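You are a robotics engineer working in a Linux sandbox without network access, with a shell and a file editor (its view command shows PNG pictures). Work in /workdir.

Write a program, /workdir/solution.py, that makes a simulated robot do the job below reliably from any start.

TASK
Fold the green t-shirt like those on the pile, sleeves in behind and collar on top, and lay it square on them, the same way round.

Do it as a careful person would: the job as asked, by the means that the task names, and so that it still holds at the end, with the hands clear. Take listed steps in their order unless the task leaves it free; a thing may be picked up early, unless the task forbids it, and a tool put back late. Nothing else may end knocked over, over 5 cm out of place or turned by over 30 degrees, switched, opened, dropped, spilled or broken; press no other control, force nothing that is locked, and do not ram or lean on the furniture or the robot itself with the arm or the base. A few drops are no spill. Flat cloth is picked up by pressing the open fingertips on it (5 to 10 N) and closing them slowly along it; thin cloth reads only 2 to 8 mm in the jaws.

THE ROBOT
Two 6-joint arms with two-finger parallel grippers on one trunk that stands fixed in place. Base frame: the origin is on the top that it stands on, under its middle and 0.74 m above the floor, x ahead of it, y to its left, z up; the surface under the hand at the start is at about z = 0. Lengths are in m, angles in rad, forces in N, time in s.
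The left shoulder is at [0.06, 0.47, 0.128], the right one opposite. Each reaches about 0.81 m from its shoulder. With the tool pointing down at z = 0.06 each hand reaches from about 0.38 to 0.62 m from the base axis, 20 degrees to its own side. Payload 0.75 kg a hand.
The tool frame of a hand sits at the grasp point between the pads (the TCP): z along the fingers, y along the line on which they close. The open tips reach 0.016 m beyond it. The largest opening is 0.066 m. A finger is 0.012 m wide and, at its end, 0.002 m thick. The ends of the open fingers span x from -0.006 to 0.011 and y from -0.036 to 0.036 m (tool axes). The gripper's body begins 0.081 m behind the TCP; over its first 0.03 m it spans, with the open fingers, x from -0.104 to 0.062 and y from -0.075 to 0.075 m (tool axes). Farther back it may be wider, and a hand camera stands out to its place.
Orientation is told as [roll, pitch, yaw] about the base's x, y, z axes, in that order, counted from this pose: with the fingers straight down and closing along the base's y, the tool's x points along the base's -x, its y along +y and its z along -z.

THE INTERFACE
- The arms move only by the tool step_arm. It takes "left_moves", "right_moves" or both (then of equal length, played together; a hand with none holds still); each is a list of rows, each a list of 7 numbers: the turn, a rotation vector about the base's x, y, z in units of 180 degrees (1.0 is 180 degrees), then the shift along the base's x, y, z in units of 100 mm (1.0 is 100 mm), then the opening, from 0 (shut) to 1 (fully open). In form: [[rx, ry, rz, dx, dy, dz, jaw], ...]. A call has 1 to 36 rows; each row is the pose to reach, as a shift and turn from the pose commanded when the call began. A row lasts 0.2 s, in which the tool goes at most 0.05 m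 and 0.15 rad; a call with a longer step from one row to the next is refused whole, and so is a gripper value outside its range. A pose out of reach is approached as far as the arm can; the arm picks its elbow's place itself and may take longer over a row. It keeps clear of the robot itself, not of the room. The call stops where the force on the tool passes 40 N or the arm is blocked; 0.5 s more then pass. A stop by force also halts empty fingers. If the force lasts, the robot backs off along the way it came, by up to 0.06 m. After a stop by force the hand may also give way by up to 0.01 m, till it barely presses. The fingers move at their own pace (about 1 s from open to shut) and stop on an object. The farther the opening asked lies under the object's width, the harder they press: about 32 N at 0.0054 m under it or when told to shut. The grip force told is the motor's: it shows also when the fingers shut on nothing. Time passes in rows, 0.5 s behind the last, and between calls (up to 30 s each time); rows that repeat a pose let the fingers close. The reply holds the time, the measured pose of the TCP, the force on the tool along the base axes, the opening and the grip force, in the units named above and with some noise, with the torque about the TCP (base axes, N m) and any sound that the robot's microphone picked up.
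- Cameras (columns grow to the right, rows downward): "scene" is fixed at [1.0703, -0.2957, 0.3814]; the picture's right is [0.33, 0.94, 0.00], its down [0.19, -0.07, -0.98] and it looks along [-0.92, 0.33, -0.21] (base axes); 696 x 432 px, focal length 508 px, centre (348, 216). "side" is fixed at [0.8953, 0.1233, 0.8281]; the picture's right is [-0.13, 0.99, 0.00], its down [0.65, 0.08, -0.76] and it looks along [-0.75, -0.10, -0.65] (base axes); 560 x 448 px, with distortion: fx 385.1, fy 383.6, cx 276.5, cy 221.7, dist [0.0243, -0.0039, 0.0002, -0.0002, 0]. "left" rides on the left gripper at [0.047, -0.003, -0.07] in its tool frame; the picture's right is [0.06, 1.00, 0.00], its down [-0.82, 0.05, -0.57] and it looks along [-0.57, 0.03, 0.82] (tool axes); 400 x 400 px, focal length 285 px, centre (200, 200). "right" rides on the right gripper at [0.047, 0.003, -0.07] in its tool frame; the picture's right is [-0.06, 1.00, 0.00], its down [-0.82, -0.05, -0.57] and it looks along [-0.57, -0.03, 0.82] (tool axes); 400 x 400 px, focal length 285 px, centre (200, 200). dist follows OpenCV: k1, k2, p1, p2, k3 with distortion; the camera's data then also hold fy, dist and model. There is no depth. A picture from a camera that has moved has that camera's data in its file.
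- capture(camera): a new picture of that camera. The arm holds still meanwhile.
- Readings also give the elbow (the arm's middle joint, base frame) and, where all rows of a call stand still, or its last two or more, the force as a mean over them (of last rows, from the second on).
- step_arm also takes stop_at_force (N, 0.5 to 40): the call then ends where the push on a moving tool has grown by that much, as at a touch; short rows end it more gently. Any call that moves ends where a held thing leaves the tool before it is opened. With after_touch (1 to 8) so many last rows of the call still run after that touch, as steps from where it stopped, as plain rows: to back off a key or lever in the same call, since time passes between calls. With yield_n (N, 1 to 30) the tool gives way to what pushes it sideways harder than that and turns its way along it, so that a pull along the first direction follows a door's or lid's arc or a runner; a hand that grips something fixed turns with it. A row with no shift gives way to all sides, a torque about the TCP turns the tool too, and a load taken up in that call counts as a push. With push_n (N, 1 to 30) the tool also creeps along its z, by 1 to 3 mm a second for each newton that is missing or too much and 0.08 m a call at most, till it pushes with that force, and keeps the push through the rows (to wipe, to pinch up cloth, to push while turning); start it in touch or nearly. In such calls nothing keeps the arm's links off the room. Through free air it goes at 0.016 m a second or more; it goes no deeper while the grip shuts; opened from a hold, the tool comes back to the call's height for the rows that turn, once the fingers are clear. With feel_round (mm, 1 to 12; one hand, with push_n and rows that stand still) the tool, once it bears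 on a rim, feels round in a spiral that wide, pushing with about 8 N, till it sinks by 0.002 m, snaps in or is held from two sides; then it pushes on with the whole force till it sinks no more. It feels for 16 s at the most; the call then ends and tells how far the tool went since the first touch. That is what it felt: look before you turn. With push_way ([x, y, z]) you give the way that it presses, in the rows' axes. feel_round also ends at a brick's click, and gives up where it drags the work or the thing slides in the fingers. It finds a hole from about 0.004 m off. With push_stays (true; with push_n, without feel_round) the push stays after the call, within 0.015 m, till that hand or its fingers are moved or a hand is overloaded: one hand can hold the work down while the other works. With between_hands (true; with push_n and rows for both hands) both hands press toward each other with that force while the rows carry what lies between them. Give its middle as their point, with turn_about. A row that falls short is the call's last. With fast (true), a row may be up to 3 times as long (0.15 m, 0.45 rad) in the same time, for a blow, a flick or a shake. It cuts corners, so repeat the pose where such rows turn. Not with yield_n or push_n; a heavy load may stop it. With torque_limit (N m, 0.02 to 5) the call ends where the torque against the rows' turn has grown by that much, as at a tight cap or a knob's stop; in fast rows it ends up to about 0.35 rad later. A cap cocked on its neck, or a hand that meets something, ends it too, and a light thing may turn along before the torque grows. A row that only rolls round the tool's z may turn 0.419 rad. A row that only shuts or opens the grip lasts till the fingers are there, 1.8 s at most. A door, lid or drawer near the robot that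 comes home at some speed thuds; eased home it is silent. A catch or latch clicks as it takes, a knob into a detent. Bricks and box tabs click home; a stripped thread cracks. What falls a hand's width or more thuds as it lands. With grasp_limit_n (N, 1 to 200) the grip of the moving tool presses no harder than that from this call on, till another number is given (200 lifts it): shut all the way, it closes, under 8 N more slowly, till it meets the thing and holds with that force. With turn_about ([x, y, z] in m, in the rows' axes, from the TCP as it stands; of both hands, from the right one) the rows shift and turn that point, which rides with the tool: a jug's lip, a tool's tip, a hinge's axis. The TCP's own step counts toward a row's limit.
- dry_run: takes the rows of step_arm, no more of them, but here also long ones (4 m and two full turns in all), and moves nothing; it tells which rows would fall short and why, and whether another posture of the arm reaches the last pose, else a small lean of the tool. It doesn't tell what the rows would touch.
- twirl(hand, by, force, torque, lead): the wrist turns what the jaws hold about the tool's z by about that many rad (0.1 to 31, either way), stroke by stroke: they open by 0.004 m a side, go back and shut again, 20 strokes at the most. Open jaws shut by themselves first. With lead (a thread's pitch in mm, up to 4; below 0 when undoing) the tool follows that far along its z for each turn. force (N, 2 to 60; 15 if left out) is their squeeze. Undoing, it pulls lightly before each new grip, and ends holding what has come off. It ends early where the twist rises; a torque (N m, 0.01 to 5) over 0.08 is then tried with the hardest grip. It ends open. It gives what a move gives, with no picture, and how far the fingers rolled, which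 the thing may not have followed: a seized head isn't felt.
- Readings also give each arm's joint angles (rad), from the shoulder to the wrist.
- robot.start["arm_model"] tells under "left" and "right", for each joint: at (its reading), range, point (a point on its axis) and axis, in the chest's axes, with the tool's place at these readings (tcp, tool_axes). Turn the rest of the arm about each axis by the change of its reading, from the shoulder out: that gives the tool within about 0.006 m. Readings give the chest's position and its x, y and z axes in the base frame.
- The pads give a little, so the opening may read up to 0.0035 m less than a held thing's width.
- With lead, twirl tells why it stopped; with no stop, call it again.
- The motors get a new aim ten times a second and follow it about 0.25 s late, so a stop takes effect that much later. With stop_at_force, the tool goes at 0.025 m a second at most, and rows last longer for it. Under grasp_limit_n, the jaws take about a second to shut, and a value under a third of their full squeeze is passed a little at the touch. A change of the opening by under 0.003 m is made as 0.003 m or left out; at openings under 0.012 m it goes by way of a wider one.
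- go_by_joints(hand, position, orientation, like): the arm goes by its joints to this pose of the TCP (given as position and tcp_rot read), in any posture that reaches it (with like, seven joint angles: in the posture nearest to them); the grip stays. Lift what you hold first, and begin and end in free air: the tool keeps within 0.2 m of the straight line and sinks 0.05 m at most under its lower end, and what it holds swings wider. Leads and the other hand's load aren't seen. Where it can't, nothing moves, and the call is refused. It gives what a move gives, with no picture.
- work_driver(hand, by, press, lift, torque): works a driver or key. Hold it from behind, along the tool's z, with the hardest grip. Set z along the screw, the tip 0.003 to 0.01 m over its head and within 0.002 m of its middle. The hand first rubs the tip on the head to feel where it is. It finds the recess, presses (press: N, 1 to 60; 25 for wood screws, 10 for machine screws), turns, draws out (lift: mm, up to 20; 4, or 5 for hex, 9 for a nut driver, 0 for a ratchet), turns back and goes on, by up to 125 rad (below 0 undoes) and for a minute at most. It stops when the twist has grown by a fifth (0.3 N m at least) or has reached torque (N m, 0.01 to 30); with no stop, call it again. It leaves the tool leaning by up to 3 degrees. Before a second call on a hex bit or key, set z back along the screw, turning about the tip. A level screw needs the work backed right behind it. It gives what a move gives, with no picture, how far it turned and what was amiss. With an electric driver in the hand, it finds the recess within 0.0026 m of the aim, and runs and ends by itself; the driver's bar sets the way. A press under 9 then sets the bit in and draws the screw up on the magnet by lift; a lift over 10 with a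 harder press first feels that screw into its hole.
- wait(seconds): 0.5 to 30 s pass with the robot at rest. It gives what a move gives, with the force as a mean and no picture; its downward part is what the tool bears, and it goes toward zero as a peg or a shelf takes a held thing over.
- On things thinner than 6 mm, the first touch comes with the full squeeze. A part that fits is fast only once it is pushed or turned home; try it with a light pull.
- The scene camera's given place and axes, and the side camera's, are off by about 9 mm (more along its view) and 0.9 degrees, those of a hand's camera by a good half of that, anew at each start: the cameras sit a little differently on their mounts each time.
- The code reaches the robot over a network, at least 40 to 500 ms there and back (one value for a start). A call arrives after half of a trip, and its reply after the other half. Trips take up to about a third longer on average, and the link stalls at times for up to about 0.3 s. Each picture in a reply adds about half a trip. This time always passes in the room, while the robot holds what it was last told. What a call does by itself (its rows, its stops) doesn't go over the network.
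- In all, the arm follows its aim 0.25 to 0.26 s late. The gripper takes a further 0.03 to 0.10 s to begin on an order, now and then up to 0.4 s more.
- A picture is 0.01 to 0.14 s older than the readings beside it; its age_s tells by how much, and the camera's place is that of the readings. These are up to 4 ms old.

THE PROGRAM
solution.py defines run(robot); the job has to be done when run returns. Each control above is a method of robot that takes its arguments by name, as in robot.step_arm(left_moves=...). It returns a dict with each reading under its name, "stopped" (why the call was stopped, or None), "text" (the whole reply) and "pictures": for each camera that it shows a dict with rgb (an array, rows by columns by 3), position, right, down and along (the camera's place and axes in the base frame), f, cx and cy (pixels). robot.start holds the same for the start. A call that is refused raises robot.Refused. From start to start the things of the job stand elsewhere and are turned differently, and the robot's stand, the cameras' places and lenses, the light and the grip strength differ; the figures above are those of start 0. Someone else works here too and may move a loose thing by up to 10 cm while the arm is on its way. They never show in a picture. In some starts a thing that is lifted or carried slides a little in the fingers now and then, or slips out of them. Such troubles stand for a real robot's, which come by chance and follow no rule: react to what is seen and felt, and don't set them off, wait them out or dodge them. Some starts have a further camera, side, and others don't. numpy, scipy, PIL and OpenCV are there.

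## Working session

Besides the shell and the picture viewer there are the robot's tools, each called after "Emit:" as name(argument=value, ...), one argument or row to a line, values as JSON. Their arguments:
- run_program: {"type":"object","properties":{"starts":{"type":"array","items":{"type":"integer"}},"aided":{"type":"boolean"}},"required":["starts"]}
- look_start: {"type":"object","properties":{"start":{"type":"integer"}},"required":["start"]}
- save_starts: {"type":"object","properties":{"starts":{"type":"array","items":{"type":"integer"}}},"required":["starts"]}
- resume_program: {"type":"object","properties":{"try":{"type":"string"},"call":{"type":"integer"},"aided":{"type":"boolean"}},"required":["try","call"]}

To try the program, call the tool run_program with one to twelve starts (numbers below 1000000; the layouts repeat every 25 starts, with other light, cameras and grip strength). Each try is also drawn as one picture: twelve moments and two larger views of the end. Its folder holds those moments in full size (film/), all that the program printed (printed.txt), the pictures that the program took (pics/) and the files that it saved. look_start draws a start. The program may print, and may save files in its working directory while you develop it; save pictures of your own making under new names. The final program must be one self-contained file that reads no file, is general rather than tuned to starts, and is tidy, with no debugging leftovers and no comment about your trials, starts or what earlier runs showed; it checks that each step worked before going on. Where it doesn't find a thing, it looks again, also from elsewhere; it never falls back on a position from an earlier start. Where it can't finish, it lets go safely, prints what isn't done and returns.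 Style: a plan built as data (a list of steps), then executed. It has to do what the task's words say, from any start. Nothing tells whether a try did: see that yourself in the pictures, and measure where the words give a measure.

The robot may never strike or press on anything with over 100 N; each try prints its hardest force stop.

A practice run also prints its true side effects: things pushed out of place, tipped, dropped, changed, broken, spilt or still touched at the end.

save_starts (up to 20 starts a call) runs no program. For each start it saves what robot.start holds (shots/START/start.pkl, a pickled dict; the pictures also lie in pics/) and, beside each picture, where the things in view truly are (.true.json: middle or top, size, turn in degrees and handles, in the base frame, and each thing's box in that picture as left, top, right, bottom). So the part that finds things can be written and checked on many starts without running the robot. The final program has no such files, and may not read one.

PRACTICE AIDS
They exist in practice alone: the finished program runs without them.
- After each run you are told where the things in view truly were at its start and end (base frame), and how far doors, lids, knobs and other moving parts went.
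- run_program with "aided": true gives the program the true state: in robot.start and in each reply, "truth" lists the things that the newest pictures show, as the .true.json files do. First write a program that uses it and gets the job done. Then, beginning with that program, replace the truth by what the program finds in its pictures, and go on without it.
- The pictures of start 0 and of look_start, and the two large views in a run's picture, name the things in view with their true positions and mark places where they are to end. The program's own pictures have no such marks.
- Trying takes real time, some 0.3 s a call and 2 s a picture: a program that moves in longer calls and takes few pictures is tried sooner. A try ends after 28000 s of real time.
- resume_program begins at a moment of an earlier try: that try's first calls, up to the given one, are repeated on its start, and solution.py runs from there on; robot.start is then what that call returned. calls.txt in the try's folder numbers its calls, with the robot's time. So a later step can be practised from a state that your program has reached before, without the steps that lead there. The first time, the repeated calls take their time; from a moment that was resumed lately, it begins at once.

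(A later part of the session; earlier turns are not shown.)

```bash
cd /workdir; for s in 0 25 50 4 29 54 6 31 56; do echo "=== $s"; grep -E "^PUSH|^SEEN|TROUBLE|ARRIVED|TEXT|variant" runs/017_start$s/log.txt | cut -c1-170 | head -44; done
```

```text
=== 0
      TEXT ["left joints allow a turn about the tool's z of: [3.142, -2.793]", "right joints allow a turn about the tool's z of: [2.967, -3.142]"]
      TEXT ["left joints allow a turn about the tool's z of: [5.76, -0.175]", "right joints allow a turn about the tool's z of: [5.76, -0.175]"]
      TEXT ["left joints allow a turn about the tool's z of: [4.887, -1.047]", "right joints allow a turn about the tool's z of: [5.411, -0.524]"]
      TEXT ["left joints allow a turn about the tool's z of: [4.014, -1.92]", "right joints allow a turn about the tool's z of: [4.538, -1.396]"]
      TEXT ["left joints allow a turn about the tool's z of: [2.967, -2.967]", "right joints allow a turn about the tool's z of: [3.491, -2.443]"]
      TEXT ["left joints allow a turn about the tool's z of: [1.396, -4.538]", "right joints allow a turn about the tool's z of: [2.443, -3.491]"]
      TEXT ["left joints allow a turn about the tool's z of: [1.047, -4.887]", "right joints allow a turn about the tool's z of: [1.396, -4.538]"]
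      TEXT ["left joints allow a turn about the tool's z of: [0.175, -5.76]", "right joints allow a turn about the tool's z of: [0.349, -5.585]"]
      TEXT ["left joints allow a turn about the tool's z of: [5.585, -0.349]", "right joints allow a turn about the tool's z of: [5.76, -0.175]"]
      TEXT ["left joints allow a turn about the tool's z of: [4.538, -1.396]", "right joints allow a turn about the tool's z of: [4.887, -1.047]"]
      TEXT ["left joints allow a turn about the tool's z of: [3.491, -2.443]", "right joints allow a turn about the tool's z of: [4.538, -1.396]"]
      TEXT ["left joints allow a turn about the tool's z of: [2.443, -3.491]", "right joints allow a turn about the tool's z of: [2.967, -2.967]"]
      TEXT ["left joints allow a turn about the tool's z of: [1.396, -4.538]", "right joints allow a turn about the tool's z of: [1.92, -4.014]"]
      TEXT ["left joints allow a turn about the tool's z of: [0.524, -5.411]", "right joints allow a turn about the tool's z of: [1.047, -4.887]"]
      TEXT ["left joints allow a turn about the tool's z of: [0.175, -5.76]", "right joints allow a turn about the tool's z of: [0.175, -5.76]"]
variant 0 home [0.307 0.484 3.19 ]
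      TEXT ["right joints allow a turn about the tool's z of: [2.793, -3.142]"]
      TEXT ["left joints allow a turn about the tool's z of: [0.698, -5.236]"]
      TEXT ["left joints allow a turn about the tool's z of: [0.698, -5.236]"]
      TEXT ["left joints allow a turn about the tool's z of: [2.094, -4.014]"]
      TEXT ["left joints allow a turn about the tool's z of: [2.094, -4.014]"]
PUSH left lean 0.15 z 0.027 [0.265 0.616] [0.485 0.151] [0.6, -0.2, -1.2]
      TEXT ["left joints allow a turn about the tool's z of: [0.175, -5.76]"]
SEEN [0.396 0.059 2.525] miss [-0.094  0.007 -0.649]
TROUBLE found no way to slide the pile
TROUBLE found no way to slide the pile
=== 25
      TEXT ["left joints allow a turn about the tool's z of: [3.142, -2.793]", "right joints allow a turn about the tool's z of: [2.793, -3.142]"]
      TEXT ["left joints allow a turn about the tool's z of: [5.76, -0.175]", "right joints allow a turn about the tool's z of: [5.76, -0.175]"]
      TEXT ["left joints allow a turn about the tool's z of: [4.887, -1.047]", "right joints allow a turn about the tool's z of: [5.411, -0.524]"]
      TEXT ["left joints allow a turn about the tool's z of: [4.014, -1.92]", "right joints allow a turn about the tool's z of: [4.538, -1.396]"]
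      TEXT ["left joints allow a turn about the tool's z of: [2.967, -2.967]", "right joints allow a turn about the tool's z of: [3.491, -2.443]"]
      TEXT ["left joints allow a turn about the tool's z of: [1.396, -4.538]", "right joints allow a turn about the tool's z of: [2.443, -3.491]"]
      TEXT ["left joints allow a turn about the tool's z of: [1.047, -4.887]", "right joints allow a turn about the tool's z of: [1.396, -4.538]"]
      TEXT ["left joints allow a turn about the tool's z of: [0.175, -5.76]", "right joints allow a turn about the tool's z of: [0.349, -5.585]"]
      TEXT ["left joints allow a turn about the tool's z of: [5.585, -0.349]", "right joints allow a turn about the tool's z of: [5.76, -0.175]"]
      TEXT ["left joints allow a turn about the tool's z of: [4.538, -1.396]", "right joints allow a turn about the tool's z of: [4.887, -1.047]"]
      TEXT ["left joints allow a turn about the tool's z of: [3.491, -2.443]", "right joints allow a turn about the tool's z of: [4.538, -1.396]"]
      TEXT ["left joints allow a turn about the tool's z of: [2.443, -3.491]", "right joints allow a turn about the tool's z of: [2.967, -2.967]"]
      TEXT ["left joints allow a turn about the tool's z of: [1.396, -4.538]", "right joints allow a turn about the tool's z of: [1.92, -4.014]"]
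      TEXT ["left joints allow a turn about the tool's z of: [0.524, -5.411]", "right joints allow a turn about the tool's z of: [1.047, -4.887]"]
      TEXT ["left joints allow a turn about the tool's z of: [0.175, -5.76]", "right joints allow a turn about the tool's z of: [0.175, -5.76]"]
variant 1 home [ 0.307  0.488 -3.057]
      TEXT ["right joints allow a turn about the tool's z of: [2.793, -3.142]"]
      TEXT ["left joints allow a turn about the tool's z of: [0.698, -5.236]"]
      TEXT ["left joints allow a turn about the tool's z of: [0.698, -5.236]"]
      TEXT ["left joints allow a turn about the tool's z of: [1.92, -4.014]"]
      TEXT ["left joints allow a turn about the tool's z of: [1.92, -4.014]"]
PUSH left lean 0.15 z 0.026 [0.263 0.619] [0.484 0.171] [0.9, -1.8, -2.3]
      TEXT ["left joints allow a turn about the tool's z of: [0.175, -5.76]"]
SEEN [0.467 0.066 2.959] miss [-0.02  -0.005 -0.201]
      TEXT ["left joints allow a turn about the tool's z of: [3.142, -2.793]"]
      TEXT ["right joints allow a turn about the tool's z of: [3.84, -2.094]"]
      TEXT ["right joints allow a turn about the tool's z of: [3.84, -2.094]"]
      TEXT ["right joints allow a turn about the tool's z of: [3.665, -2.269]"]
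      TEXT ["right joints allow a turn about the tool's z of: [3.665, -2.269]"]
PUSH right lean 0.45 z 0.026 [ 0.439 -0.065] [0.47  0.018] [-4.6, -5.3, -2.3]
      TEXT ["right joints allow a turn about the tool's z of: [2.793, -3.142]"]
      TEXT ["left joints allow a turn about the tool's z of: [0.175, -5.76]"]
SEEN [0.484 0.124 2.984] miss [-0.001  0.008 -0.027]
      TEXT ["left joints allow a turn about the tool's z of: [1.571, -4.363]"]
      TEXT ["left joints allow a turn about the tool's z of: [1.571, -4.363]"]
      TEXT ["left joints allow a turn about the tool's z of: [2.094, -4.014]"]
      TEXT ["left joints allow a turn about the tool's z of: [1.92, -4.014]"]
PUSH left lean 0.15 z 0.026 [0.449 0.265] [0.433 0.171] [-0.5, 0.4, -1.9]
      TEXT ["left joints allow a turn about the tool's z of: [0.175, -5.76]"]
SEEN [ 0.494  0.076 -3.101] miss [0.007 0.004 0.038]
ARRIVED out
TROUBLE found no way to slide the pile
ARRIVED out
TROUBLE found no way to slide the pile
=== 50
      TEXT ["left joints allow a turn about the tool's z of: [3.142, -2.967]", "right joints allow a turn about the tool's z of: [2.967, -3.142]"]
      TEXT ["left joints allow a turn about the tool's z of: [5.76, -0.175]", "right joints allow a turn about the tool's z of: [5.76, -0.175]"]
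      TEXT ["left joints allow a turn about the tool's z of: [4.887, -1.047]", "right joints allow a turn about the tool's z of: [5.411, -0.524]"]
      TEXT ["left joints allow a turn about the tool's z of: [4.014, -1.92]", "right joints allow a turn about the tool's z of: [4.538, -1.396]"]
      TEXT ["left joints allow a turn about the tool's z of: [2.967, -2.967]", "right joints allow a turn about the tool's z of: [3.491, -2.443]"]
      TEXT ["left joints allow a turn about the tool's z of: [1.396, -4.538]", "right joints allow a turn about the tool's z of: [2.443, -3.491]"]
      TEXT ["left joints allow a turn about the tool's z of: [1.047, -4.887]", "right joints allow a turn about the tool's z of: [1.396, -4.538]"]
      TEXT ["left joints allow a turn about the tool's z of: [0.175, -5.76]", "right joints allow a turn about the tool's z of: [0.349, -5.585]"]
      TEXT ["left joints allow a turn about the tool's z of: [5.585, -0.349]", "right joints allow a turn about the tool's z of: [5.76, -0.175]"]
      TEXT ["left joints allow a turn about the tool's z of: [4.538, -1.396]", "right joints allow a turn about the tool's z of: [4.887, -1.047]"]
      TEXT ["left joints allow a turn about the tool's z of: [3.491, -2.443]", "right joints allow a turn about the tool's z of: [4.538, -1.396]"]
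      TEXT ["left joints allow a turn about the tool's z of: [2.443, -3.491]", "right joints allow a turn about the tool's z of: [2.967, -2.967]"]
      TEXT ["left joints allow a turn about the tool's z of: [1.396, -4.538]", "right joints allow a turn about the tool's z of: [1.92, -4.014]"]
      TEXT ["left joints allow a turn about the tool's z of: [0.524, -5.411]", "right joints allow a turn about the tool's z of: [1.047, -4.887]"]
      TEXT ["left joints allow a turn about the tool's z of: [0.175, -5.76]", "right joints allow a turn about the tool's z of: [0.175, -5.76]"]
variant 2 home [0.308 0.485 3.161]
      TEXT ["right joints allow a turn about the tool's z of: [2.793, -3.142]"]
      TEXT ["left joints allow a turn about the tool's z of: [0.698, -5.236]"]
      TEXT ["left joints allow a turn about the tool's z of: [0.698, -5.236]"]
      TEXT ["left joints allow a turn about the tool's z of: [2.094, -4.014]"]
      TEXT ["left joints allow a turn about the tool's z of: [2.094, -4.014]"]
PUSH left lean 0.15 z 0.029 [0.268 0.618] [0.475 0.161] [1.0, -1.2, -2.4]
      TEXT ["left joints allow a turn about the tool's z of: [0.175, -5.76]"]
      TEXT ["left joints allow a turn about the tool's z of: [0.175, -5.76]"]
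SEEN [0.343 0.108 2.413] miss [-0.142  0.046 -0.783]
      TEXT ["left joints allow a turn about the tool's z of: [2.094, -4.014]"]
      TEXT ["left joints allow a turn about the tool's z of: [2.094, -4.014]"]
      TEXT ["left joints allow a turn about the tool's z of: [1.571, -4.363]"]
      TEXT ["left joints allow a turn about the tool's z of: [1.571, -4.363]"]
PUSH left lean 0.15 z 0.029 [0.233 0.026] [0.463 0.15 ] [-3.3, 3.6, -2.2]
      TEXT ["left joints allow a turn about the tool's z of: [0.175, -5.76]"]
SEEN [0.508 0.24  2.486] miss [-0.021  0.016 -0.038]
      TEXT ["left joints allow a turn about the tool's z of: [4.014, -1.92]"]
      TEXT ["left joints allow a turn about the tool's z of: [4.014, -1.92]"]
      TEXT ["left joints allow a turn about the tool's z of: [5.061, -0.873]"]
      TEXT ["left joints allow a turn about the tool's z of: [5.061, -0.873]"]
PUSH left lean 0.12 z 0.029 [0.555 0.373] [0.408 0.165] [0.2, 0.1, -2.0]
      TEXT ["left joints allow a turn about the tool's z of: [0.175, -5.76]"]
SEEN [0.448 0.062 3.143] miss [ 0.002 -0.002  0.058]
      TEXT ["left joints allow a turn about the tool's z of: [4.189, -1.745]"]
      TEXT ["left joints allow a turn about the tool's z of: [4.189, -1.745]"]
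      TEXT ["left joints allow a turn about the tool's z of: [4.014, -1.92]"]
      TEXT ["left joints allow a turn about the tool's z of: [4.014, -1.92]"]
PUSH left lean 0.15 z 0.029 [0.294 0.062] [0.369 0.062] [-0.1, 0.6, -1.4]
=== 4
      TEXT ["left joints allow a turn about the tool's z of: [3.142, -2.967]", "right joints allow a turn about the tool's z of: [2.793, -3.142]"]
      TEXT ["left joints allow a turn about the tool's z of: [5.76, -0.175]", "right joints allow a turn about the tool's z of: [5.76, -0.175]"]
      TEXT ["left joints allow a turn about the tool's z of: [4.887, -1.047]", "right joints allow a turn about the tool's z of: [5.411, -0.524]"]
      TEXT ["left joints allow a turn about the tool's z of: [4.014, -1.92]", "right joints allow a turn about the tool's z of: [4.538, -1.396]"]
      TEXT ["left joints allow a turn about the tool's z of: [2.967, -2.967]", "right joints allow a turn about the tool's z of: [3.491, -2.443]"]
      TEXT ["left joints allow a turn about the tool's z of: [1.396, -4.538]", "right joints allow a turn about the tool's z of: [2.443, -3.491]"]
      TEXT ["left joints allow a turn about the tool's z of: [1.047, -4.887]", "right joints allow a turn about the tool's z of: [1.396, -4.538]"]
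      TEXT ["left joints allow a turn about the tool's z of: [0.175, -5.76]", "right joints allow a turn about the tool's z of: [0.349, -5.585]"]
      TEXT ["left joints allow a turn about the tool's z of: [5.585, -0.349]", "right joints allow a turn about the tool's z of: [5.76, -0.175]"]
      TEXT ["left joints allow a turn about the tool's z of: [4.538, -1.396]", "right joints allow a turn about the tool's z of: [4.887, -1.047]"]
      TEXT ["left joints allow a turn about the tool's z of: [3.491, -2.443]", "right joints allow a turn about the tool's z of: [4.538, -1.396]"]
      TEXT ["left joints allow a turn about the tool's z of: [2.443, -3.491]", "right joints allow a turn about the tool's z of: [2.967, -2.967]"]
      TEXT ["left joints allow a turn about the tool's z of: [1.396, -4.538]", "right joints allow a turn about the tool's z of: [1.92, -4.014]"]
      TEXT ["left joints allow a turn about the tool's z of: [0.524, -5.411]", "right joints allow a turn about the tool's z of: [1.047, -4.887]"]
      TEXT ["left joints allow a turn about the tool's z of: [0.175, -5.76]", "right joints allow a turn about the tool's z of: [0.175, -5.76]"]
variant 0 home [0.417 0.476 3.12 ]
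      TEXT ["right joints allow a turn about the tool's z of: [2.793, -3.142]"]
      TEXT ["left joints allow a turn about the tool's z of: [0.873, -5.061]"]
      TEXT ["left joints allow a turn about the tool's z of: [0.873, -5.061]"]
      TEXT ["left joints allow a turn about the tool's z of: [1.92, -4.014]"]
      TEXT ["left joints allow a turn about the tool's z of: [1.92, -4.014]"]
PUSH left lean 0.15 z 0.027 [0.402 0.61 ] [0.484 0.161] [0.4, -0.5, -1.1]
      TEXT ["left joints allow a turn about the tool's z of: [0.175, -5.934]"]
SEEN [0.493 0.066 3.195] miss [0.006 0.004 0.05 ]
ARRIVED out
      TEXT ["left joints allow a turn about the tool's z of: [3.142, -2.793]"]
      TEXT ["right joints allow a turn about the tool's z of: [4.363, -1.571]"]
      TEXT ["right joints allow a turn about the tool's z of: [4.538, -1.571]"]
      TEXT ["right joints allow a turn about the tool's z of: [4.014, -2.094]"]
      TEXT ["right joints allow a turn about the tool's z of: [3.84, -2.269]"]
PUSH right lean 0.75 z 0.030 [ 0.522 -0.071] [0.463 0.093] [-4.3, -3.0, -1.1]
      TEXT ["right joints allow a turn about the tool's z of: [2.793, -3.142]"]
      TEXT ["left joints allow a turn about the tool's z of: [0.175, -5.76]"]
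SEEN [0.48  0.182 3.027] miss [ 0.028 -0.015 -0.096]
      TEXT ["left joints allow a turn about the tool's z of: [2.094, -3.84]"]
< truncated lines 154-225 >
...ut the tool's z of: [2.793, -3.142]"]
      TEXT ["left joints allow a turn about the tool's z of: [0.873, -5.061]"]
      TEXT ["left joints allow a turn about the tool's z of: [0.873, -5.061]"]
      TEXT ["left joints allow a turn about the tool's z of: [1.92, -4.014]"]
      TEXT ["left joints allow a turn about the tool's z of: [1.92, -4.014]"]
PUSH left lean 0.15 z 0.029 [0.402 0.612] [0.485 0.171] [0.5, 0.2, -0.8]
      TEXT ["left joints allow a turn about the tool's z of: [0.175, -5.934]"]
SEEN [ 0.484  0.074 -3.097] miss [-0.004  0.002  0.041]
ARRIVED out
      TEXT ["left joints allow a turn about the tool's z of: [3.142, -2.793]"]
      TEXT ["right joints allow a turn about the tool's z of: [4.363, -1.571]"]
      TEXT ["right joints allow a turn about the tool's z of: [4.363, -1.571]"]
      TEXT ["right joints allow a turn about the tool's z of: [3.84, -2.094]"]
      TEXT ["right joints allow a turn about the tool's z of: [3.665, -2.269]"]
PUSH right lean 0.75 z 0.035 [ 0.513 -0.063] [0.448 0.106] [-4.5, -5.3, -1.2]
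      TEXT ["right joints allow a turn about the tool's z of: [2.793, -3.142]"]
      TEXT ["left joints allow a turn about the tool's z of: [0.175, -5.76]"]
SEEN [0.469 0.198 2.999] miss [ 0.031 -0.012 -0.104]
      TEXT ["left joints allow a turn about the tool's z of: [2.094, -3.84]"]
      TEXT ["left joints allow a turn about the tool's z of: [2.094, -4.014]"]
      TEXT ["left joints allow a turn about the tool's z of: [1.571, -4.363]"]
      TEXT ["left joints allow a turn about the tool's z of: [1.745, -4.363]"]
PUSH left lean -0.05 z 0.027 [0.467 0.058] [0.462 0.364] [0.4, -0.6, -1.5]
      TEXT ["left joints allow a turn about the tool's z of: [0.175, -5.76]"]
SEEN [0.468 0.47  2.987] miss [ 0.01   0.002 -0.096]
      TEXT ["left joints allow a turn about the tool's z of: [2.793, -3.142]"]
      TEXT ["left joints allow a turn about the tool's z of: [2.793, -3.142]"]
      TEXT ["left joints allow a turn about the tool's z of: [2.967, -3.142]"]
=== 6
      TEXT ["left joints allow a turn about the tool's z of: [3.142, -2.967]", "right joints allow a turn about the tool's z of: [2.967, -3.142]"]
      TEXT ["left joints allow a turn about the tool's z of: [5.76, -0.175]", "right joints allow a turn about the tool's z of: [5.76, -0.175]"]
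      TEXT ["left joints allow a turn about the tool's z of: [4.887, -1.047]", "right joints allow a turn about the tool's z of: [5.411, -0.524]"]
      TEXT ["left joints allow a turn about the tool's z of: [4.014, -1.92]", "right joints allow a turn about the tool's z of: [4.538, -1.396]"]
      TEXT ["left joints allow a turn about the tool's z of: [2.967, -2.967]", "right joints allow a turn about the tool's z of: [3.491, -2.443]"]
      TEXT ["left joints allow a turn about the tool's z of: [1.396, -4.538]", "right joints allow a turn about the tool's z of: [2.443, -3.491]"]
      TEXT ["left joints allow a turn about the tool's z of: [1.047, -4.887]", "right joints allow a turn about the tool's z of: [1.396, -4.538]"]
      TEXT ["left joints allow a turn about the tool's z of: [0.175, -5.76]", "right joints allow a turn about the tool's z of: [0.349, -5.585]"]
      TEXT ["left joints allow a turn about the tool's z of: [5.585, -0.349]", "right joints allow a turn about the tool's z of: [5.76, -0.175]"]
      TEXT ["left joints allow a turn about the tool's z of: [4.538, -1.396]", "right joints allow a turn about the tool's z of: [4.887, -1.047]"]
      TEXT ["left joints allow a turn about the tool's z of: [3.491, -2.443]", "right joints allow a turn about the tool's z of: [4.538, -1.396]"]
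      TEXT ["left joints allow a turn about the tool's z of: [2.443, -3.491]", "right joints allow a turn about the tool's z of: [2.967, -2.967]"]
      TEXT ["left joints allow a turn about the tool's z of: [1.396, -4.538]", "right joints allow a turn about the tool's z of: [1.92, -4.014]"]
      TEXT ["left joints allow a turn about the tool's z of: [0.524, -5.411]", "right joints allow a turn about the tool's z of: [1.047, -4.887]"]
      TEXT ["left joints allow a turn about the tool's z of: [0.175, -5.76]", "right joints allow a turn about the tool's z of: [0.175, -5.76]"]
variant 0 home [0.551 0.404 2.384]
      TEXT ["right joints allow a turn about the tool's z of: [2.793, -3.142]"]
      TEXT ["left joints allow a turn about the tool's z of: [3.665, -2.269]"]
      TEXT ["left joints allow a turn about the tool's z of: [3.665, -2.269]"]
      TEXT ["left joints allow a turn about the tool's z of: [5.236, -0.698]"]
      TEXT ["left joints allow a turn about the tool's z of: [5.236, -0.698]"]
PUSH left lean 0.11 z 0.027 [0.609 0.534] [0.457 0.121] [0.8, -0.5, -2.7]
      TEXT ["left joints allow a turn about the tool's z of: [0.0, -5.934]"]
      TEXT ["left joints allow a turn about the tool's z of: [0.175, -5.76]"]
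SEEN [ 0.515  0.022 -3.015] miss [0.028 0.001 0.124]
      TEXT ["left joints allow a turn about the tool's z of: [3.142, -2.793]"]
      TEXT ["right joints allow a turn about the tool's z of: [4.189, -1.745]"]
      TEXT ["right joints allow a turn about the tool's z of: [4.189, -1.745]"]
      TEXT ["right joints allow a turn about the tool's z of: [4.014, -1.92]"]
      TEXT ["right joints allow a turn about the tool's z of: [4.014, -2.094]"]
PUSH right lean 0.45 z 0.029 [ 0.542 -0.11 ] [ 0.512 -0.034] [-6.1, -4.5, -1.4]
      TEXT ["right joints allow a turn about the tool's z of: [2.793, -3.142]"]
      TEXT ["left joints allow a turn about the tool's z of: [0.175, -5.76]"]
SEEN [ 0.505  0.053 -3.059] miss [ 0.007 -0.012  0.015]
      TEXT ["left joints allow a turn about the tool's z of: [1.92, -4.014]"]
      TEXT ["left joints allow a turn about the tool's z of: [1.92, -4.014]"]
      TEXT ["left joints allow a turn about the tool's z of: [2.094, -3.84]"]
      TEXT ["left joints allow a turn about the tool's z of: [2.094, -4.014]"]
PUSH left lean 0.15 z 0.027 [0.547 0.191] [0.54  0.115] [-4.9, 3.9, -1.4]
      TEXT ["left joints allow a turn about the tool's z of: [0.175, -5.934]"]
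      TEXT ["left joints allow a turn about the tool's z of: [0.175, -5.76]"]
SEEN [ 0.502  0.015 -3.054] miss [0.008 0.    0.056]
ARRIVED out
      TEXT ["left joints allow a turn about the tool's z of: [3.142, -2.793]"]
=== 31
      TEXT ["left joints allow a turn about the tool's z of: [3.142, -2.967]", "right joints allow a turn about the tool's z of: [2.793, -3.142]"]
      TEXT ["left joints allow a turn about the tool's z of: [5.76, -0.175]", "right joints allow a turn about the tool's z of: [5.76, -0.175]"]
      TEXT ["left joints allow a turn about the tool's z of: [4.887, -1.047]", "right joints allow a turn about the tool's z of: [5.411, -0.524]"]
      TEXT ["left joints allow a turn about the tool's z of: [4.014, -1.92]", "right joints allow a turn about the tool's z of: [4.538, -1.396]"]
      TEXT ["left joints allow a turn about the tool's z of: [2.967, -2.967]", "right joints allow a turn about the tool's z of: [3.491, -2.443]"]
      TEXT ["left joints allow a turn about the tool's z of: [1.396, -4.538]", "right joints allow a turn about the tool's z of: [2.443, -3.491]"]
      TEXT ["left joints allow a turn about the tool's z of: [1.047, -4.887]", "right joints allow a turn about the tool's z of: [1.396, -4.538]"]
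      TEXT ["left joints allow a turn about the tool's z of: [0.175, -5.76]", "right joints allow a turn about the tool's z of: [0.349, -5.585]"]
      TEXT ["left joints allow a turn about the tool's z of: [5.585, -0.349]", "right joints allow a turn about the tool's z of: [5.76, -0.175]"]
      TEXT ["left joints allow a turn about the tool's z of: [4.538, -1.396]", "right joints allow a turn about the tool's z of: [4.887, -1.047]"]
      TEXT ["left joints allow a turn about the tool's z of: [3.491, -2.443]", "right joints allow a turn about the tool's z of: [4.538, -1.396]"]
      TEXT ["left joints allow a turn about the tool's z of: [2.443, -3.491]", "right joints allow a turn about the tool's z of: [2.967, -2.967]"]
      TEXT ["left joints allow a turn about the tool's z of: [1.396, -4.538]", "right joints allow a turn about the tool's z of: [1.92, -4.014]"]
      TEXT ["left joints allow a turn about the tool's z of: [0.524, -5.411]", "right joints allow a turn about the tool's z of: [1.047, -4.887]"]
      TEXT ["left joints allow a turn about the tool's z of: [0.175, -5.76]", "right joints allow a turn about the tool's z of: [0.175, -5.76]"]
variant 1 home [0.552 0.404 2.386]
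      TEXT ["right joints allow a turn about the tool's z of: [2.793, -3.142]"]
      TEXT ["left joints allow a turn about the tool's z of: [3.665, -2.269]"]
      TEXT ["left joints allow a turn about the tool's z of: [3.665, -2.269]"]
      TEXT ["left joints allow a turn about the tool's z of: [5.236, -0.698]"]
      TEXT ["left joints allow a turn about the tool's z of: [5.236, -0.698]"]
PUSH left lean 0.11 z 0.026 [0.61  0.533] [0.457 0.121] [0.1, -0.1, -1.6]
      TEXT ["left joints allow a turn about the tool's z of: [0.0, -5.934]"]
      TEXT ["left joints allow a turn about the tool's z of: [0.175, -5.76]"]
SEEN [0.511 0.018 3.115] miss [ 0.023 -0.004 -0.03 ]
      TEXT ["left joints allow a turn about the tool's z of: [3.142, -2.793]"]
      TEXT ["right joints allow a turn about the tool's z of: [4.189, -1.92]"]
      TEXT ["right joints allow a turn about the tool's z of: [4.189, -1.745]"]
      TEXT ["right joints allow a turn about the tool's z of: [4.014, -2.094]"]
      TEXT ["right joints allow a turn about the tool's z of: [3.84, -2.094]"]
PUSH right lean 0.45 z 0.026 [ 0.545 -0.117] [ 0.53  -0.037] [-3.8, -3.9, -1.5]
      TEXT ["right joints allow a turn about the tool's z of: [2.793, -3.142]"]
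      TEXT ["left joints allow a turn about the tool's z of: [0.175, -5.76]"]
SEEN [0.512 0.039 3.132] miss [ 0.016 -0.024  0.001]
      TEXT ["left joints allow a turn about the tool's z of: [3.142, -2.793]"]
      TEXT ["right joints allow a turn about the tool's z of: [4.189, -1.92]"]
      TEXT ["right joints allow a turn about the tool's z of: [4.189, -1.92]"]
      TEXT ["right joints allow a turn about the tool's z of: [3.84, -2.094]"]
      TEXT ["right joints allow a turn about the tool's z of: [3.84, -2.094]"]
PUSH right lean 0.45 z 0.026 [ 0.52  -0.096] [ 0.513 -0.015] [-2.7, -3.7, -2.0]
      TEXT ["right joints allow a turn about the tool's z of: [2.793, -3.142]"]
      TEXT ["left joints allow a turn about the tool's z of: [0.175, -5.76]"]
SEEN [0.51  0.08  3.142] miss [ 0.003 -0.004  0.02 ]
      TEXT ["left joints allow a turn about the tool's z of: [1.92, -4.189]"]
=== 56
      TEXT ["left joints allow a turn about the tool's z of: [3.142, -2.967]", "right joints allow a turn about the tool's z of: [2.793, -3.142]"]
      TEXT ["left joints allow a turn about the tool's z of: [5.76, -0.175]", "right joints allow a turn about the tool's z of: [5.76, -0.175]"]
      TEXT ["left joints allow a turn about the tool's z of: [4.887, -1.047]", "right joints allow a turn about the tool's z of: [5.411, -0.524]"]
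      TEXT ["left joints allow a turn about the tool's z of: [4.014, -1.92]", "right joints allow a turn about the tool's z of: [4.538, -1.396]"]
      TEXT ["left joints allow a turn about the tool's z of: [2.967, -2.967]", "right joints allow a turn about the tool's z of: [3.491, -2.443]"]
      TEXT ["left joints allow a turn about the tool's z of: [1.396, -4.538]", "right joints allow a turn about the tool's z of: [2.443, -3.491]"]
      TEXT ["left joints allow a turn about the tool's z of: [1.047, -4.887]", "right joints allow a turn about the tool's z of: [1.396, -4.538]"]
      TEXT ["left joints allow a turn about the tool's z of: [0.175, -5.76]", "right joints allow a turn about the tool's z of: [0.349, -5.585]"]
      TEXT ["left joints allow a turn about the tool's z of: [5.585, -0.349]", "right joints allow a turn about the tool's z of: [5.76, -0.175]"]
      TEXT ["left joints allow a turn about the tool's z of: [4.538, -1.396]", "right joints allow a turn about the tool's z of: [4.887, -1.047]"]
      TEXT ["left joints allow a turn about the tool's z of: [3.491, -2.443]", "right joints allow a turn about the tool's z of: [4.538, -1.396]"]
      TEXT ["left joints allow a turn about the tool's z of: [2.443, -3.491]", "right joints allow a turn about the tool's z of: [2.967, -2.967]"]
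      TEXT ["left joints allow a turn about the tool's z of: [1.396, -4.538]", "right joints allow a turn about the tool's z of: [1.92, -4.014]"]
      TEXT ["left joints allow a turn about the tool's z of: [0.524, -5.411]", "right joints allow a turn about the tool's z of: [1.047, -4.887]"]
      TEXT ["left joints allow a turn about the tool's z of: [0.175, -5.76]", "right joints allow a turn about the tool's z of: [0.175, -5.76]"]
variant 2 home [0.553 0.404 2.376]
      TEXT ["right joints allow a turn about the tool's z of: [2.793, -3.142]"]
      TEXT ["left joints allow a turn about the tool's z of: [3.665, -2.269]"]
      TEXT ["left joints allow a turn about the tool's z of: [3.665, -2.269]"]
      TEXT ["left joints allow a turn about the tool's z of: [5.236, -0.873]"]
      TEXT ["left joints allow a turn about the tool's z of: [5.236, -0.873]"]
PUSH left lean 0.11 z 0.029 [0.612 0.533] [0.456 0.121] [1.5, -0.6, -1.9]
      TEXT ["left joints allow a turn about the tool's z of: [0.0, -5.934]"]
      TEXT ["left joints allow a turn about the tool's z of: [0.175, -5.76]"]
SEEN [0.509 0.017 3.194] miss [ 0.022 -0.005  0.05 ]
      TEXT ["left joints allow a turn about the tool's z of: [3.142, -2.793]"]
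      TEXT ["right joints allow a turn about the tool's z of: [4.189, -1.745]"]
      TEXT ["right joints allow a turn about the tool's z of: [4.189, -1.745]"]
      TEXT ["right joints allow a turn about the tool's z of: [4.014, -1.92]"]
      TEXT ["right joints allow a turn about the tool's z of: [3.84, -2.094]"]
PUSH right lean 0.45 z 0.033 [ 0.535 -0.116] [ 0.514 -0.036] [-6.5, -4.5, -2.0]
      TEXT ["right joints allow a turn about the tool's z of: [2.793, -3.142]"]
      TEXT ["left joints allow a turn about the tool's z of: [0.175, -5.76]"]
      TEXT ["left joints allow a turn about the tool's z of: [0.175, -5.76]"]
SEEN [ 0.506  0.061 -3.042] miss [ 0.011 -0.001  0.071]
      TEXT ["left joints allow a turn about the tool's z of: [1.92, -4.014]"]
      TEXT ["left joints allow a turn about the tool's z of: [1.92, -4.014]"]
      TEXT ["left joints allow a turn about the tool's z of: [1.92, -4.014]"]
      TEXT ["left joints allow a turn about the tool's z of: [1.92, -4.014]"]
PUSH left lean 0.15 z 0.029 [0.551 0.2  ] [0.549 0.118] [-0.7, -0.9, -0.6]
      TEXT ["left joints allow a turn about the tool's z of: [0.175, -5.934]"]
      TEXT ["left joints allow a turn about the tool's z of: [0.175, -5.76]"]
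SEEN [ 0.501  0.02  -3.066] miss [0.006 0.001 0.065]
ARRIVED out
```

```bash
cd /workdir && ls src dev && wc -l src/*.py && cat src/a_kin.py src/c_rig.py
```

```text
dev:
base.py
cal1.py
cal2.py
cal3.py
common.py
e1.py
e2.py
e3.py
e4.py
e5.py
e6.py
e7.py
err.py
harness.py
kin.py
lib.py
mk.sh
mont.py
pics.py
r1.py
r2.py
r3.py
r4.py
res.py
sheet.py
surv.py
surv2.py
t1.py
t10.py
t11.py
t12.py
t13.py
t2.py
t3.py
t4.py
t5.py
t6.py
t7.py
t8.py
t9.py

src:
a_kin.py
b_cam.py
c_rig.py
d_setup.py
e_see.py
f_hands.py
g_pile.py
  197 src/a_kin.py
  135 src/b_cam.py
  108 src/c_rig.py
   32 src/d_setup.py
  156 src/e_see.py
  151 src/f_hands.py
  130 src/g_pile.py
  909 total
import itertools
import math
import re
from collections import namedtuple

import cv2
import numpy as np
from scipy import ndimage
from scipy.interpolate import interp1d
from scipy.optimize import least_squares
from scipy.spatial.transform import Rotation

# ---------------------------------------------------------------- kinematics

HANDS = ("left", "right")
SIDE = {"left": 1.0, "right": -1.0}
SHOULDER = {h: np.array([0.06, 0.47 * SIDE[h], 0.128]) for h in HANDS}
JOINT_SIGNS = {"left": np.array([-1, 1, 1, -1, 1, -1]), "right": np.ones(6)}
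UPPER_ARM, ELBOW_SET, FOREARM, WRIST_TO_TCP = 0.3059, 0.1974, 0.3, 0.2
JOINT_LOW = np.array([-3.0, -1.75, 0.2, -2.9, 0.25, -2.97])
JOINT_HIGH = np.array([3.0, 1.19, 2.9, 2.9, 2.15, 2.97])
FINGERS_DOWN = np.diag([-1.0, 1.0, -1.0])
CAMERA_IN_TOOL, CAMERA_TILT = np.array([0.047, 0.0, -0.07]), 0.609
TIP, MAX_GAP, STRETCHED = 0.016, 0.066, 0.596


class Trouble(Exception):
    """A step did not work out."""


class Miss(Trouble):
    """A pinch caught nothing; the cloth still lies as it did."""


def turn(vector):
    return Rotation.from_rotvec(vector).as_matrix()


def turn_of(matrix):
    return Rotation.from_matrix(matrix).as_rotvec()


def rot_y(a):
    c, s = math.cos(a), math.sin(a)
    return np.array([[c, 0, s], [0, 1, 0], [-s, 0, c]])


def rot_z(a):
    c, s = math.cos(a), math.sin(a)
    return np.array([[c, -s, 0], [s, c, 0], [0, 0, 1]])


def wrap(a):
    return (a + math.pi) % (2 * math.pi) - math.pi


def norm(v):
    return float(np.linalg.norm(v))


def unit(v):
    return np.asarray(v, float) / max(norm(v), 1e-9)


def heading(v):
    return math.atan2(v[1], v[0])


def towards(a):
    return np.array([math.cos(a), math.sin(a)])


def left_of(v):
    return np.array([-v[1], v[0]])


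def axes_2d(angle):
    """Rows: the way of this heading, and the way to its left."""
    return np.array([towards(angle), left_of(towards(angle))])


def at(xy, z):
    return np.array([xy[0], xy[1], z])


def forward(hand, q):
    """Tool position and axes at these joint angles."""
    waist = rot_z(q[0])
    forearm = waist @ rot_y(q[1] + q[2])
    axes = forearm @ rot_z(q[3]) @ rot_y(q[4]) @ rot_z(q[5])
    elbow = SHOULDER[hand] + UPPER_ARM * (waist @ rot_y(q[1] + ELBOW_SET))[:, 2]
    return elbow + FOREARM * forearm[:, 2] + WRIST_TO_TCP * axes[:, 2], axes


def inverse(hand, position, axes):
    """Joint angles for a tool pose; the arm is taken as stretched where the pose is too far."""
    w = position - WRIST_TO_TCP * axes[:, 2] - SHOULDER[hand]
    d = np.clip(norm(w), 0.05, UPPER_ARM + FOREARM - 1e-6)
    lean = math.atan2(norm(w[:2]), w[2])
    upper = lean - math.acos((UPPER_ARM ** 2 + d * d - FOREARM ** 2) / (2 * UPPER_ARM * d))
    fore = lean + math.acos((FOREARM ** 2 + d * d - UPPER_ARM ** 2) / (2 * FOREARM * d))
    m = (rot_z(heading(w)) @ rot_y(fore)).T @ axes
    return np.array([heading(w), upper - ELBOW_SET, fore - upper + ELBOW_SET, math.atan2(m[1, 2], m[0, 2]),
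                     math.acos(np.clip(m[2, 2], -1, 1)), math.atan2(m[2, 1], -m[2, 0])])


def within_limits(q):
    return bool(np.all(q > JOINT_LOW) and np.all(q < JOINT_HIGH)) and q[2] > 0.55


def outward(hand, position):
    return heading(position[:2] - SHOULDER[hand][:2])


# A pose is one vector: the TCP's place, the lean of the fingers (the way that they point off
# the plumb line, in rad), the yaw (at 0 the jaws close along y) and the opening in m.
Z, LEAN, YAW, GAP = 2, slice(3, 5), 5, 6


def axes_of(pose):
    return turn([pose[4], -pose[3], 0.0]) @ rot_z(pose[YAW]) @ FINGERS_DOWN


def pose_of(hand, position, axes, gap):
    lean = unit(axes[:2, 2]) * math.acos(np.clip(-axes[2, 2], -1, 1))
    yaw = heading((turn([-lean[1], lean[0], 0.0]) @ axes @ FINGERS_DOWN)[:, 0])
    out = outward(hand, position)
    return np.r_[position, lean, out + wrap(yaw - out), gap]


def changed(pose, xy=None, z=None, gap=None):
    pose = pose.copy()
    for index, value in ((slice(0, 2), xy), (Z, z), (GAP, gap)):
        if value is not None:
            pose[index] = value
    return pose


def reachable(hand, pose):
    clear_of_base = norm(pose[:2] - SHOULDER[hand][:2]) > 0.19
    return clear_of_base and within_limits(inverse(hand, pose[:3], axes_of(pose)))


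def fitted(hand, pose):
    """The pose, with the fingers leaning away from the shoulder as much more as it takes to get there;
    where no lean is enough, it is drawn in toward the shoulder. The yaw is kept within the wrist's range."""
    pose = pose.copy()
    leans = pose[LEAN] + np.arange(0.0, 1.7, 0.01)[:, None] * towards(outward(hand, pose))
    angles = np.linalg.norm(leans, axis=1, keepdims=True)
    fingers = np.hstack([leans * np.sinc(angles / math.pi), -np.cos(angles)])
    for _ in range(60):
        wrists = pose[:3] - WRIST_TO_TCP * fingers - SHOULDER[hand]
        far, level = np.linalg.norm(wrists, axis=1), np.linalg.norm(wrists[:, :2], axis=1)
        fore = np.arctan2(level, wrists[:, 2]) + np.arccos(
            np.clip((FOREARM ** 2 + far ** 2 - UPPER_ARM ** 2) / (2 * FOREARM * far), -1, 1))
        bend = np.arccos(np.clip(np.sin(fore) * (wrists[:, :2] * fingers[:, :2]).sum(1) / level
                                 + np.cos(fore) * fingers[:, 2], -1, 1))
        good = (far < STRETCHED) & (bend < JOINT_HIGH[4])
        if good.any():
            pose[LEAN] = leans[good.argmax()]
            break
        pose[:3] -= 0.005 * unit(pose[:3] - SHOULDER[hand])
    plain = np.r_[pose[:YAW], outward(hand, pose), 0.0]
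    middle = plain[YAW] + inverse(hand, pose[:3], axes_of(plain))[5]
    pose[YAW] = np.clip(pose[YAW], middle - JOINT_HIGH[5], middle + JOINT_HIGH[5])
    return pose


def fingertips(tip, lean, yaw, gap=0.0):
    """The pose that has the middle between the fingertips at `tip`."""
    pose = np.r_[tip, lean, yaw, gap]
    pose[:3] -= TIP * axes_of(pose)[:, 2]
    return pose


def nearest_yaw(yaw, near):
    """The jaws look the same after half a turn."""
    return yaw + math.pi * round((near - yaw) / math.pi)


def looking(hand, camera, target, roll, tilt=CAMERA_TILT):
    """A pose that aims the hand's camera from there at the target, with the wrist near that roll; or None.
    A larger tilt puts the target lower in the picture, where the fingers are farther apart."""
    along = unit(at(target, 0.0) - camera)
    s, c = math.sin(tilt), math.cos(tilt)
    options = []
    for angle in np.radians(np.arange(0, 360, 6)):
        down = at(towards(angle), 0.0)
        down = unit(down - along * (along @ down))
        z, x = c * along - s * down, -s * along - c * down
        axes = np.column_stack([x, np.cross(z, x), z])
        position = camera - axes @ CAMERA_IN_TOOL
        q = inverse(hand, position, axes)
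        pose = pose_of(hand, position, axes, MAX_GAP)
        if within_limits(q) and abs(q[3]) < 1.4 and (pose[YAW] - outward(hand, position)) * q[5] < 1.0:
            options.append((abs(q[5] - roll), pose))
    return min(options, key=lambda option: option[0])[1] if options else None


# -------------------------------------------------------------------- motion

QUICK, BRISK, STEADY, GENTLE, SLOW = 0.12, 0.07, 0.04, 0.025, 0.015


class Rig:
    """Both arms, driven in true (calibrated) poses."""

    def __init__(self, robot):
        self.robot, self.reading = robot, robot.start
        self.error = {hand: np.zeros(12) for hand in HANDS}
        self.aim = {}
        for hand in HANDS:
            gap = self.gap(hand)
            self.aim[hand] = pose_of(hand, *self.read(hand), gap if gap > 0.015 else 0.0)

    def read(self, hand):
        """The tool's place and axes as the motors tell them."""
        return (np.array(self.reading[hand + "_position"], float),
                Rotation.from_euler("xyz", self.reading[hand + "_tcp_rot"]).as_matrix() @ FINGERS_DOWN)

    def joints(self, hand):
        return np.delete(np.array(self.reading[hand + "_joint angles"], float), 2) * JOINT_SIGNS[hand]

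    def gap(self, hand):
        return self.reading[hand + "_finger_gap"]

    def shifted(self, hand, position, axes, sign):
        """A read pose turned into the true one (sign 1), or the other way (sign -1)."""
        q = inverse(hand, position, axes)
        (p0, r0), (p1, r1) = forward(hand, q), forward(hand, q + sign * self.error[hand][:6])
        return position + p1 - p0, r1 @ r0.T @ axes

    def order(self, hand, pose):
        return self.shifted(hand, pose[:3], axes_of(pose), -1)

    def where(self, hand):
        """The pose that the hand has truly got to."""
        return pose_of(hand, *self.shifted(hand, *self.read(hand), 1), self.aim[hand][GAP])

    def set_error(self, error):
        orders = {hand: self.order(hand, self.aim[hand]) for hand in HANDS}
        self.error = error
        for hand in HANDS:
            self.aim[hand] = pose_of(hand, *self.shifted(hand, *orders[hand], 1), self.aim[hand][GAP])

    def play(self, rows, loaded=False, **options):
        """Run through these poses, one to a row; returns the number of the row that ended the call early, or 0."""
        for first in range(0, len(next(iter(rows.values()))), 36):
            moves = {}
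            for hand, poses in rows.items():
                origin, origin_axes = self.order(hand, self.aim[hand])
                moves[hand + "_moves"] = []
                for pose in poses[first:first + 36]:
                    position, axes = self.order(hand, pose)
                    row = np.r_[turn_of(axes @ origin_axes.T) / math.pi, (position - origin) * 10,
                                np.clip(pose[GAP] / MAX_GAP, 0, 1)]
                    moves[hand + "_moves"].append(row.tolist())
            self.reading = self.robot.step_arm(**moves, **options)
            ended = self.reading["stopped"] or next((key for key in self.reading if " hand " in key), None)
            number = int(next(iter(re.findall(r"row (\d+)", ended)), 1)) if ended else 36
            for hand, poses in rows.items():
                self.aim[hand] = poses[first:first + number][-1].copy()
                if ended or "push_n" in options:
                    self.aim[hand] = self.where(hand)
            if ended:
                return first + number
        if not loaded:
            for hand in rows:
                self.aim[hand][:GAP] += 0.4 * np.clip(self.where(hand) - self.aim[hand], -0.03, 0.03)[:GAP]
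        return 0

    def rows(self, tracks, pace):
        """Cut the legs between poses into rows that the joints can follow, with both hands in step."""
        rows, last = [], np.array([self.aim[hand] for hand in tracks])
        for goals, step in zip(zip(*tracks.values()), itertools.cycle(np.atleast_1d(pace))):
            end = np.array(list(map(fitted, tracks, goals)))
            poses = np.array([last] + [list(map(fitted, tracks, pair)) for pair in np.linspace(last, end, 17)[1:]])
            joints = [[inverse(hand, pose[:3], axes_of(pose)) for hand, pose in zip(tracks, pair)] for pair in poses]
            spans = np.diff(poses, axis=0)
            efforts = np.max([np.linalg.norm(spans[..., :3], axis=-1),
                              (np.linalg.norm(spans[..., LEAN], axis=-1) + np.abs(spans[..., YAW])) / 3,
                              np.abs(wrap(np.diff(joints, axis=0))).max(-1) / (3.0 + 0.06 / step)], axis=(0, 2))
            done = np.r_[0.0, np.cumsum(efforts + 1e-9)]
            rows += list(interp1d(done, poses, axis=0)(np.linspace(0, done[-1], 1 + math.ceil(done[-1] / step))[1:]))
            last = end
        return dict(zip(tracks, np.swapaxes(rows, 0, 1)))

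    def move(self, tracks, pace=STEADY, loaded=False):
        """Go through each hand's poses in straight legs; pace is one length of row, or one for each leg.
        Where an arm falls short, or its own haste reads as a force, the rest is done slowly."""
        for _ in range(4):
            fast, rows = np.max(pace) > STEADY + 0.006, self.rows(tracks, pace)
            ended = self.play(rows, loaded, **({"fast": True} if fast else {}))
            stopped = self.reading["stopped"]
            if stopped and not (fast and "force" in stopped):
                raise Trouble(stopped)
            tracks, pace = {hand: [*poses[ended:], poses[-1]] for hand, poses in rows.items()}, STEADY
            if not ended or all(norm(poses[0][:3] - self.aim[hand][:3]) < 0.012 and len(poses) == 1
                                for hand, poses in tracks.items()):
                return
        raise Trouble("an arm could not get where it had to go")

    def look(self, hand):
        picture = self.robot.capture(camera=hand)["pictures"][hand]
        return View(hand, picture, self.joints(hand)).correct(self.error[hand])
```

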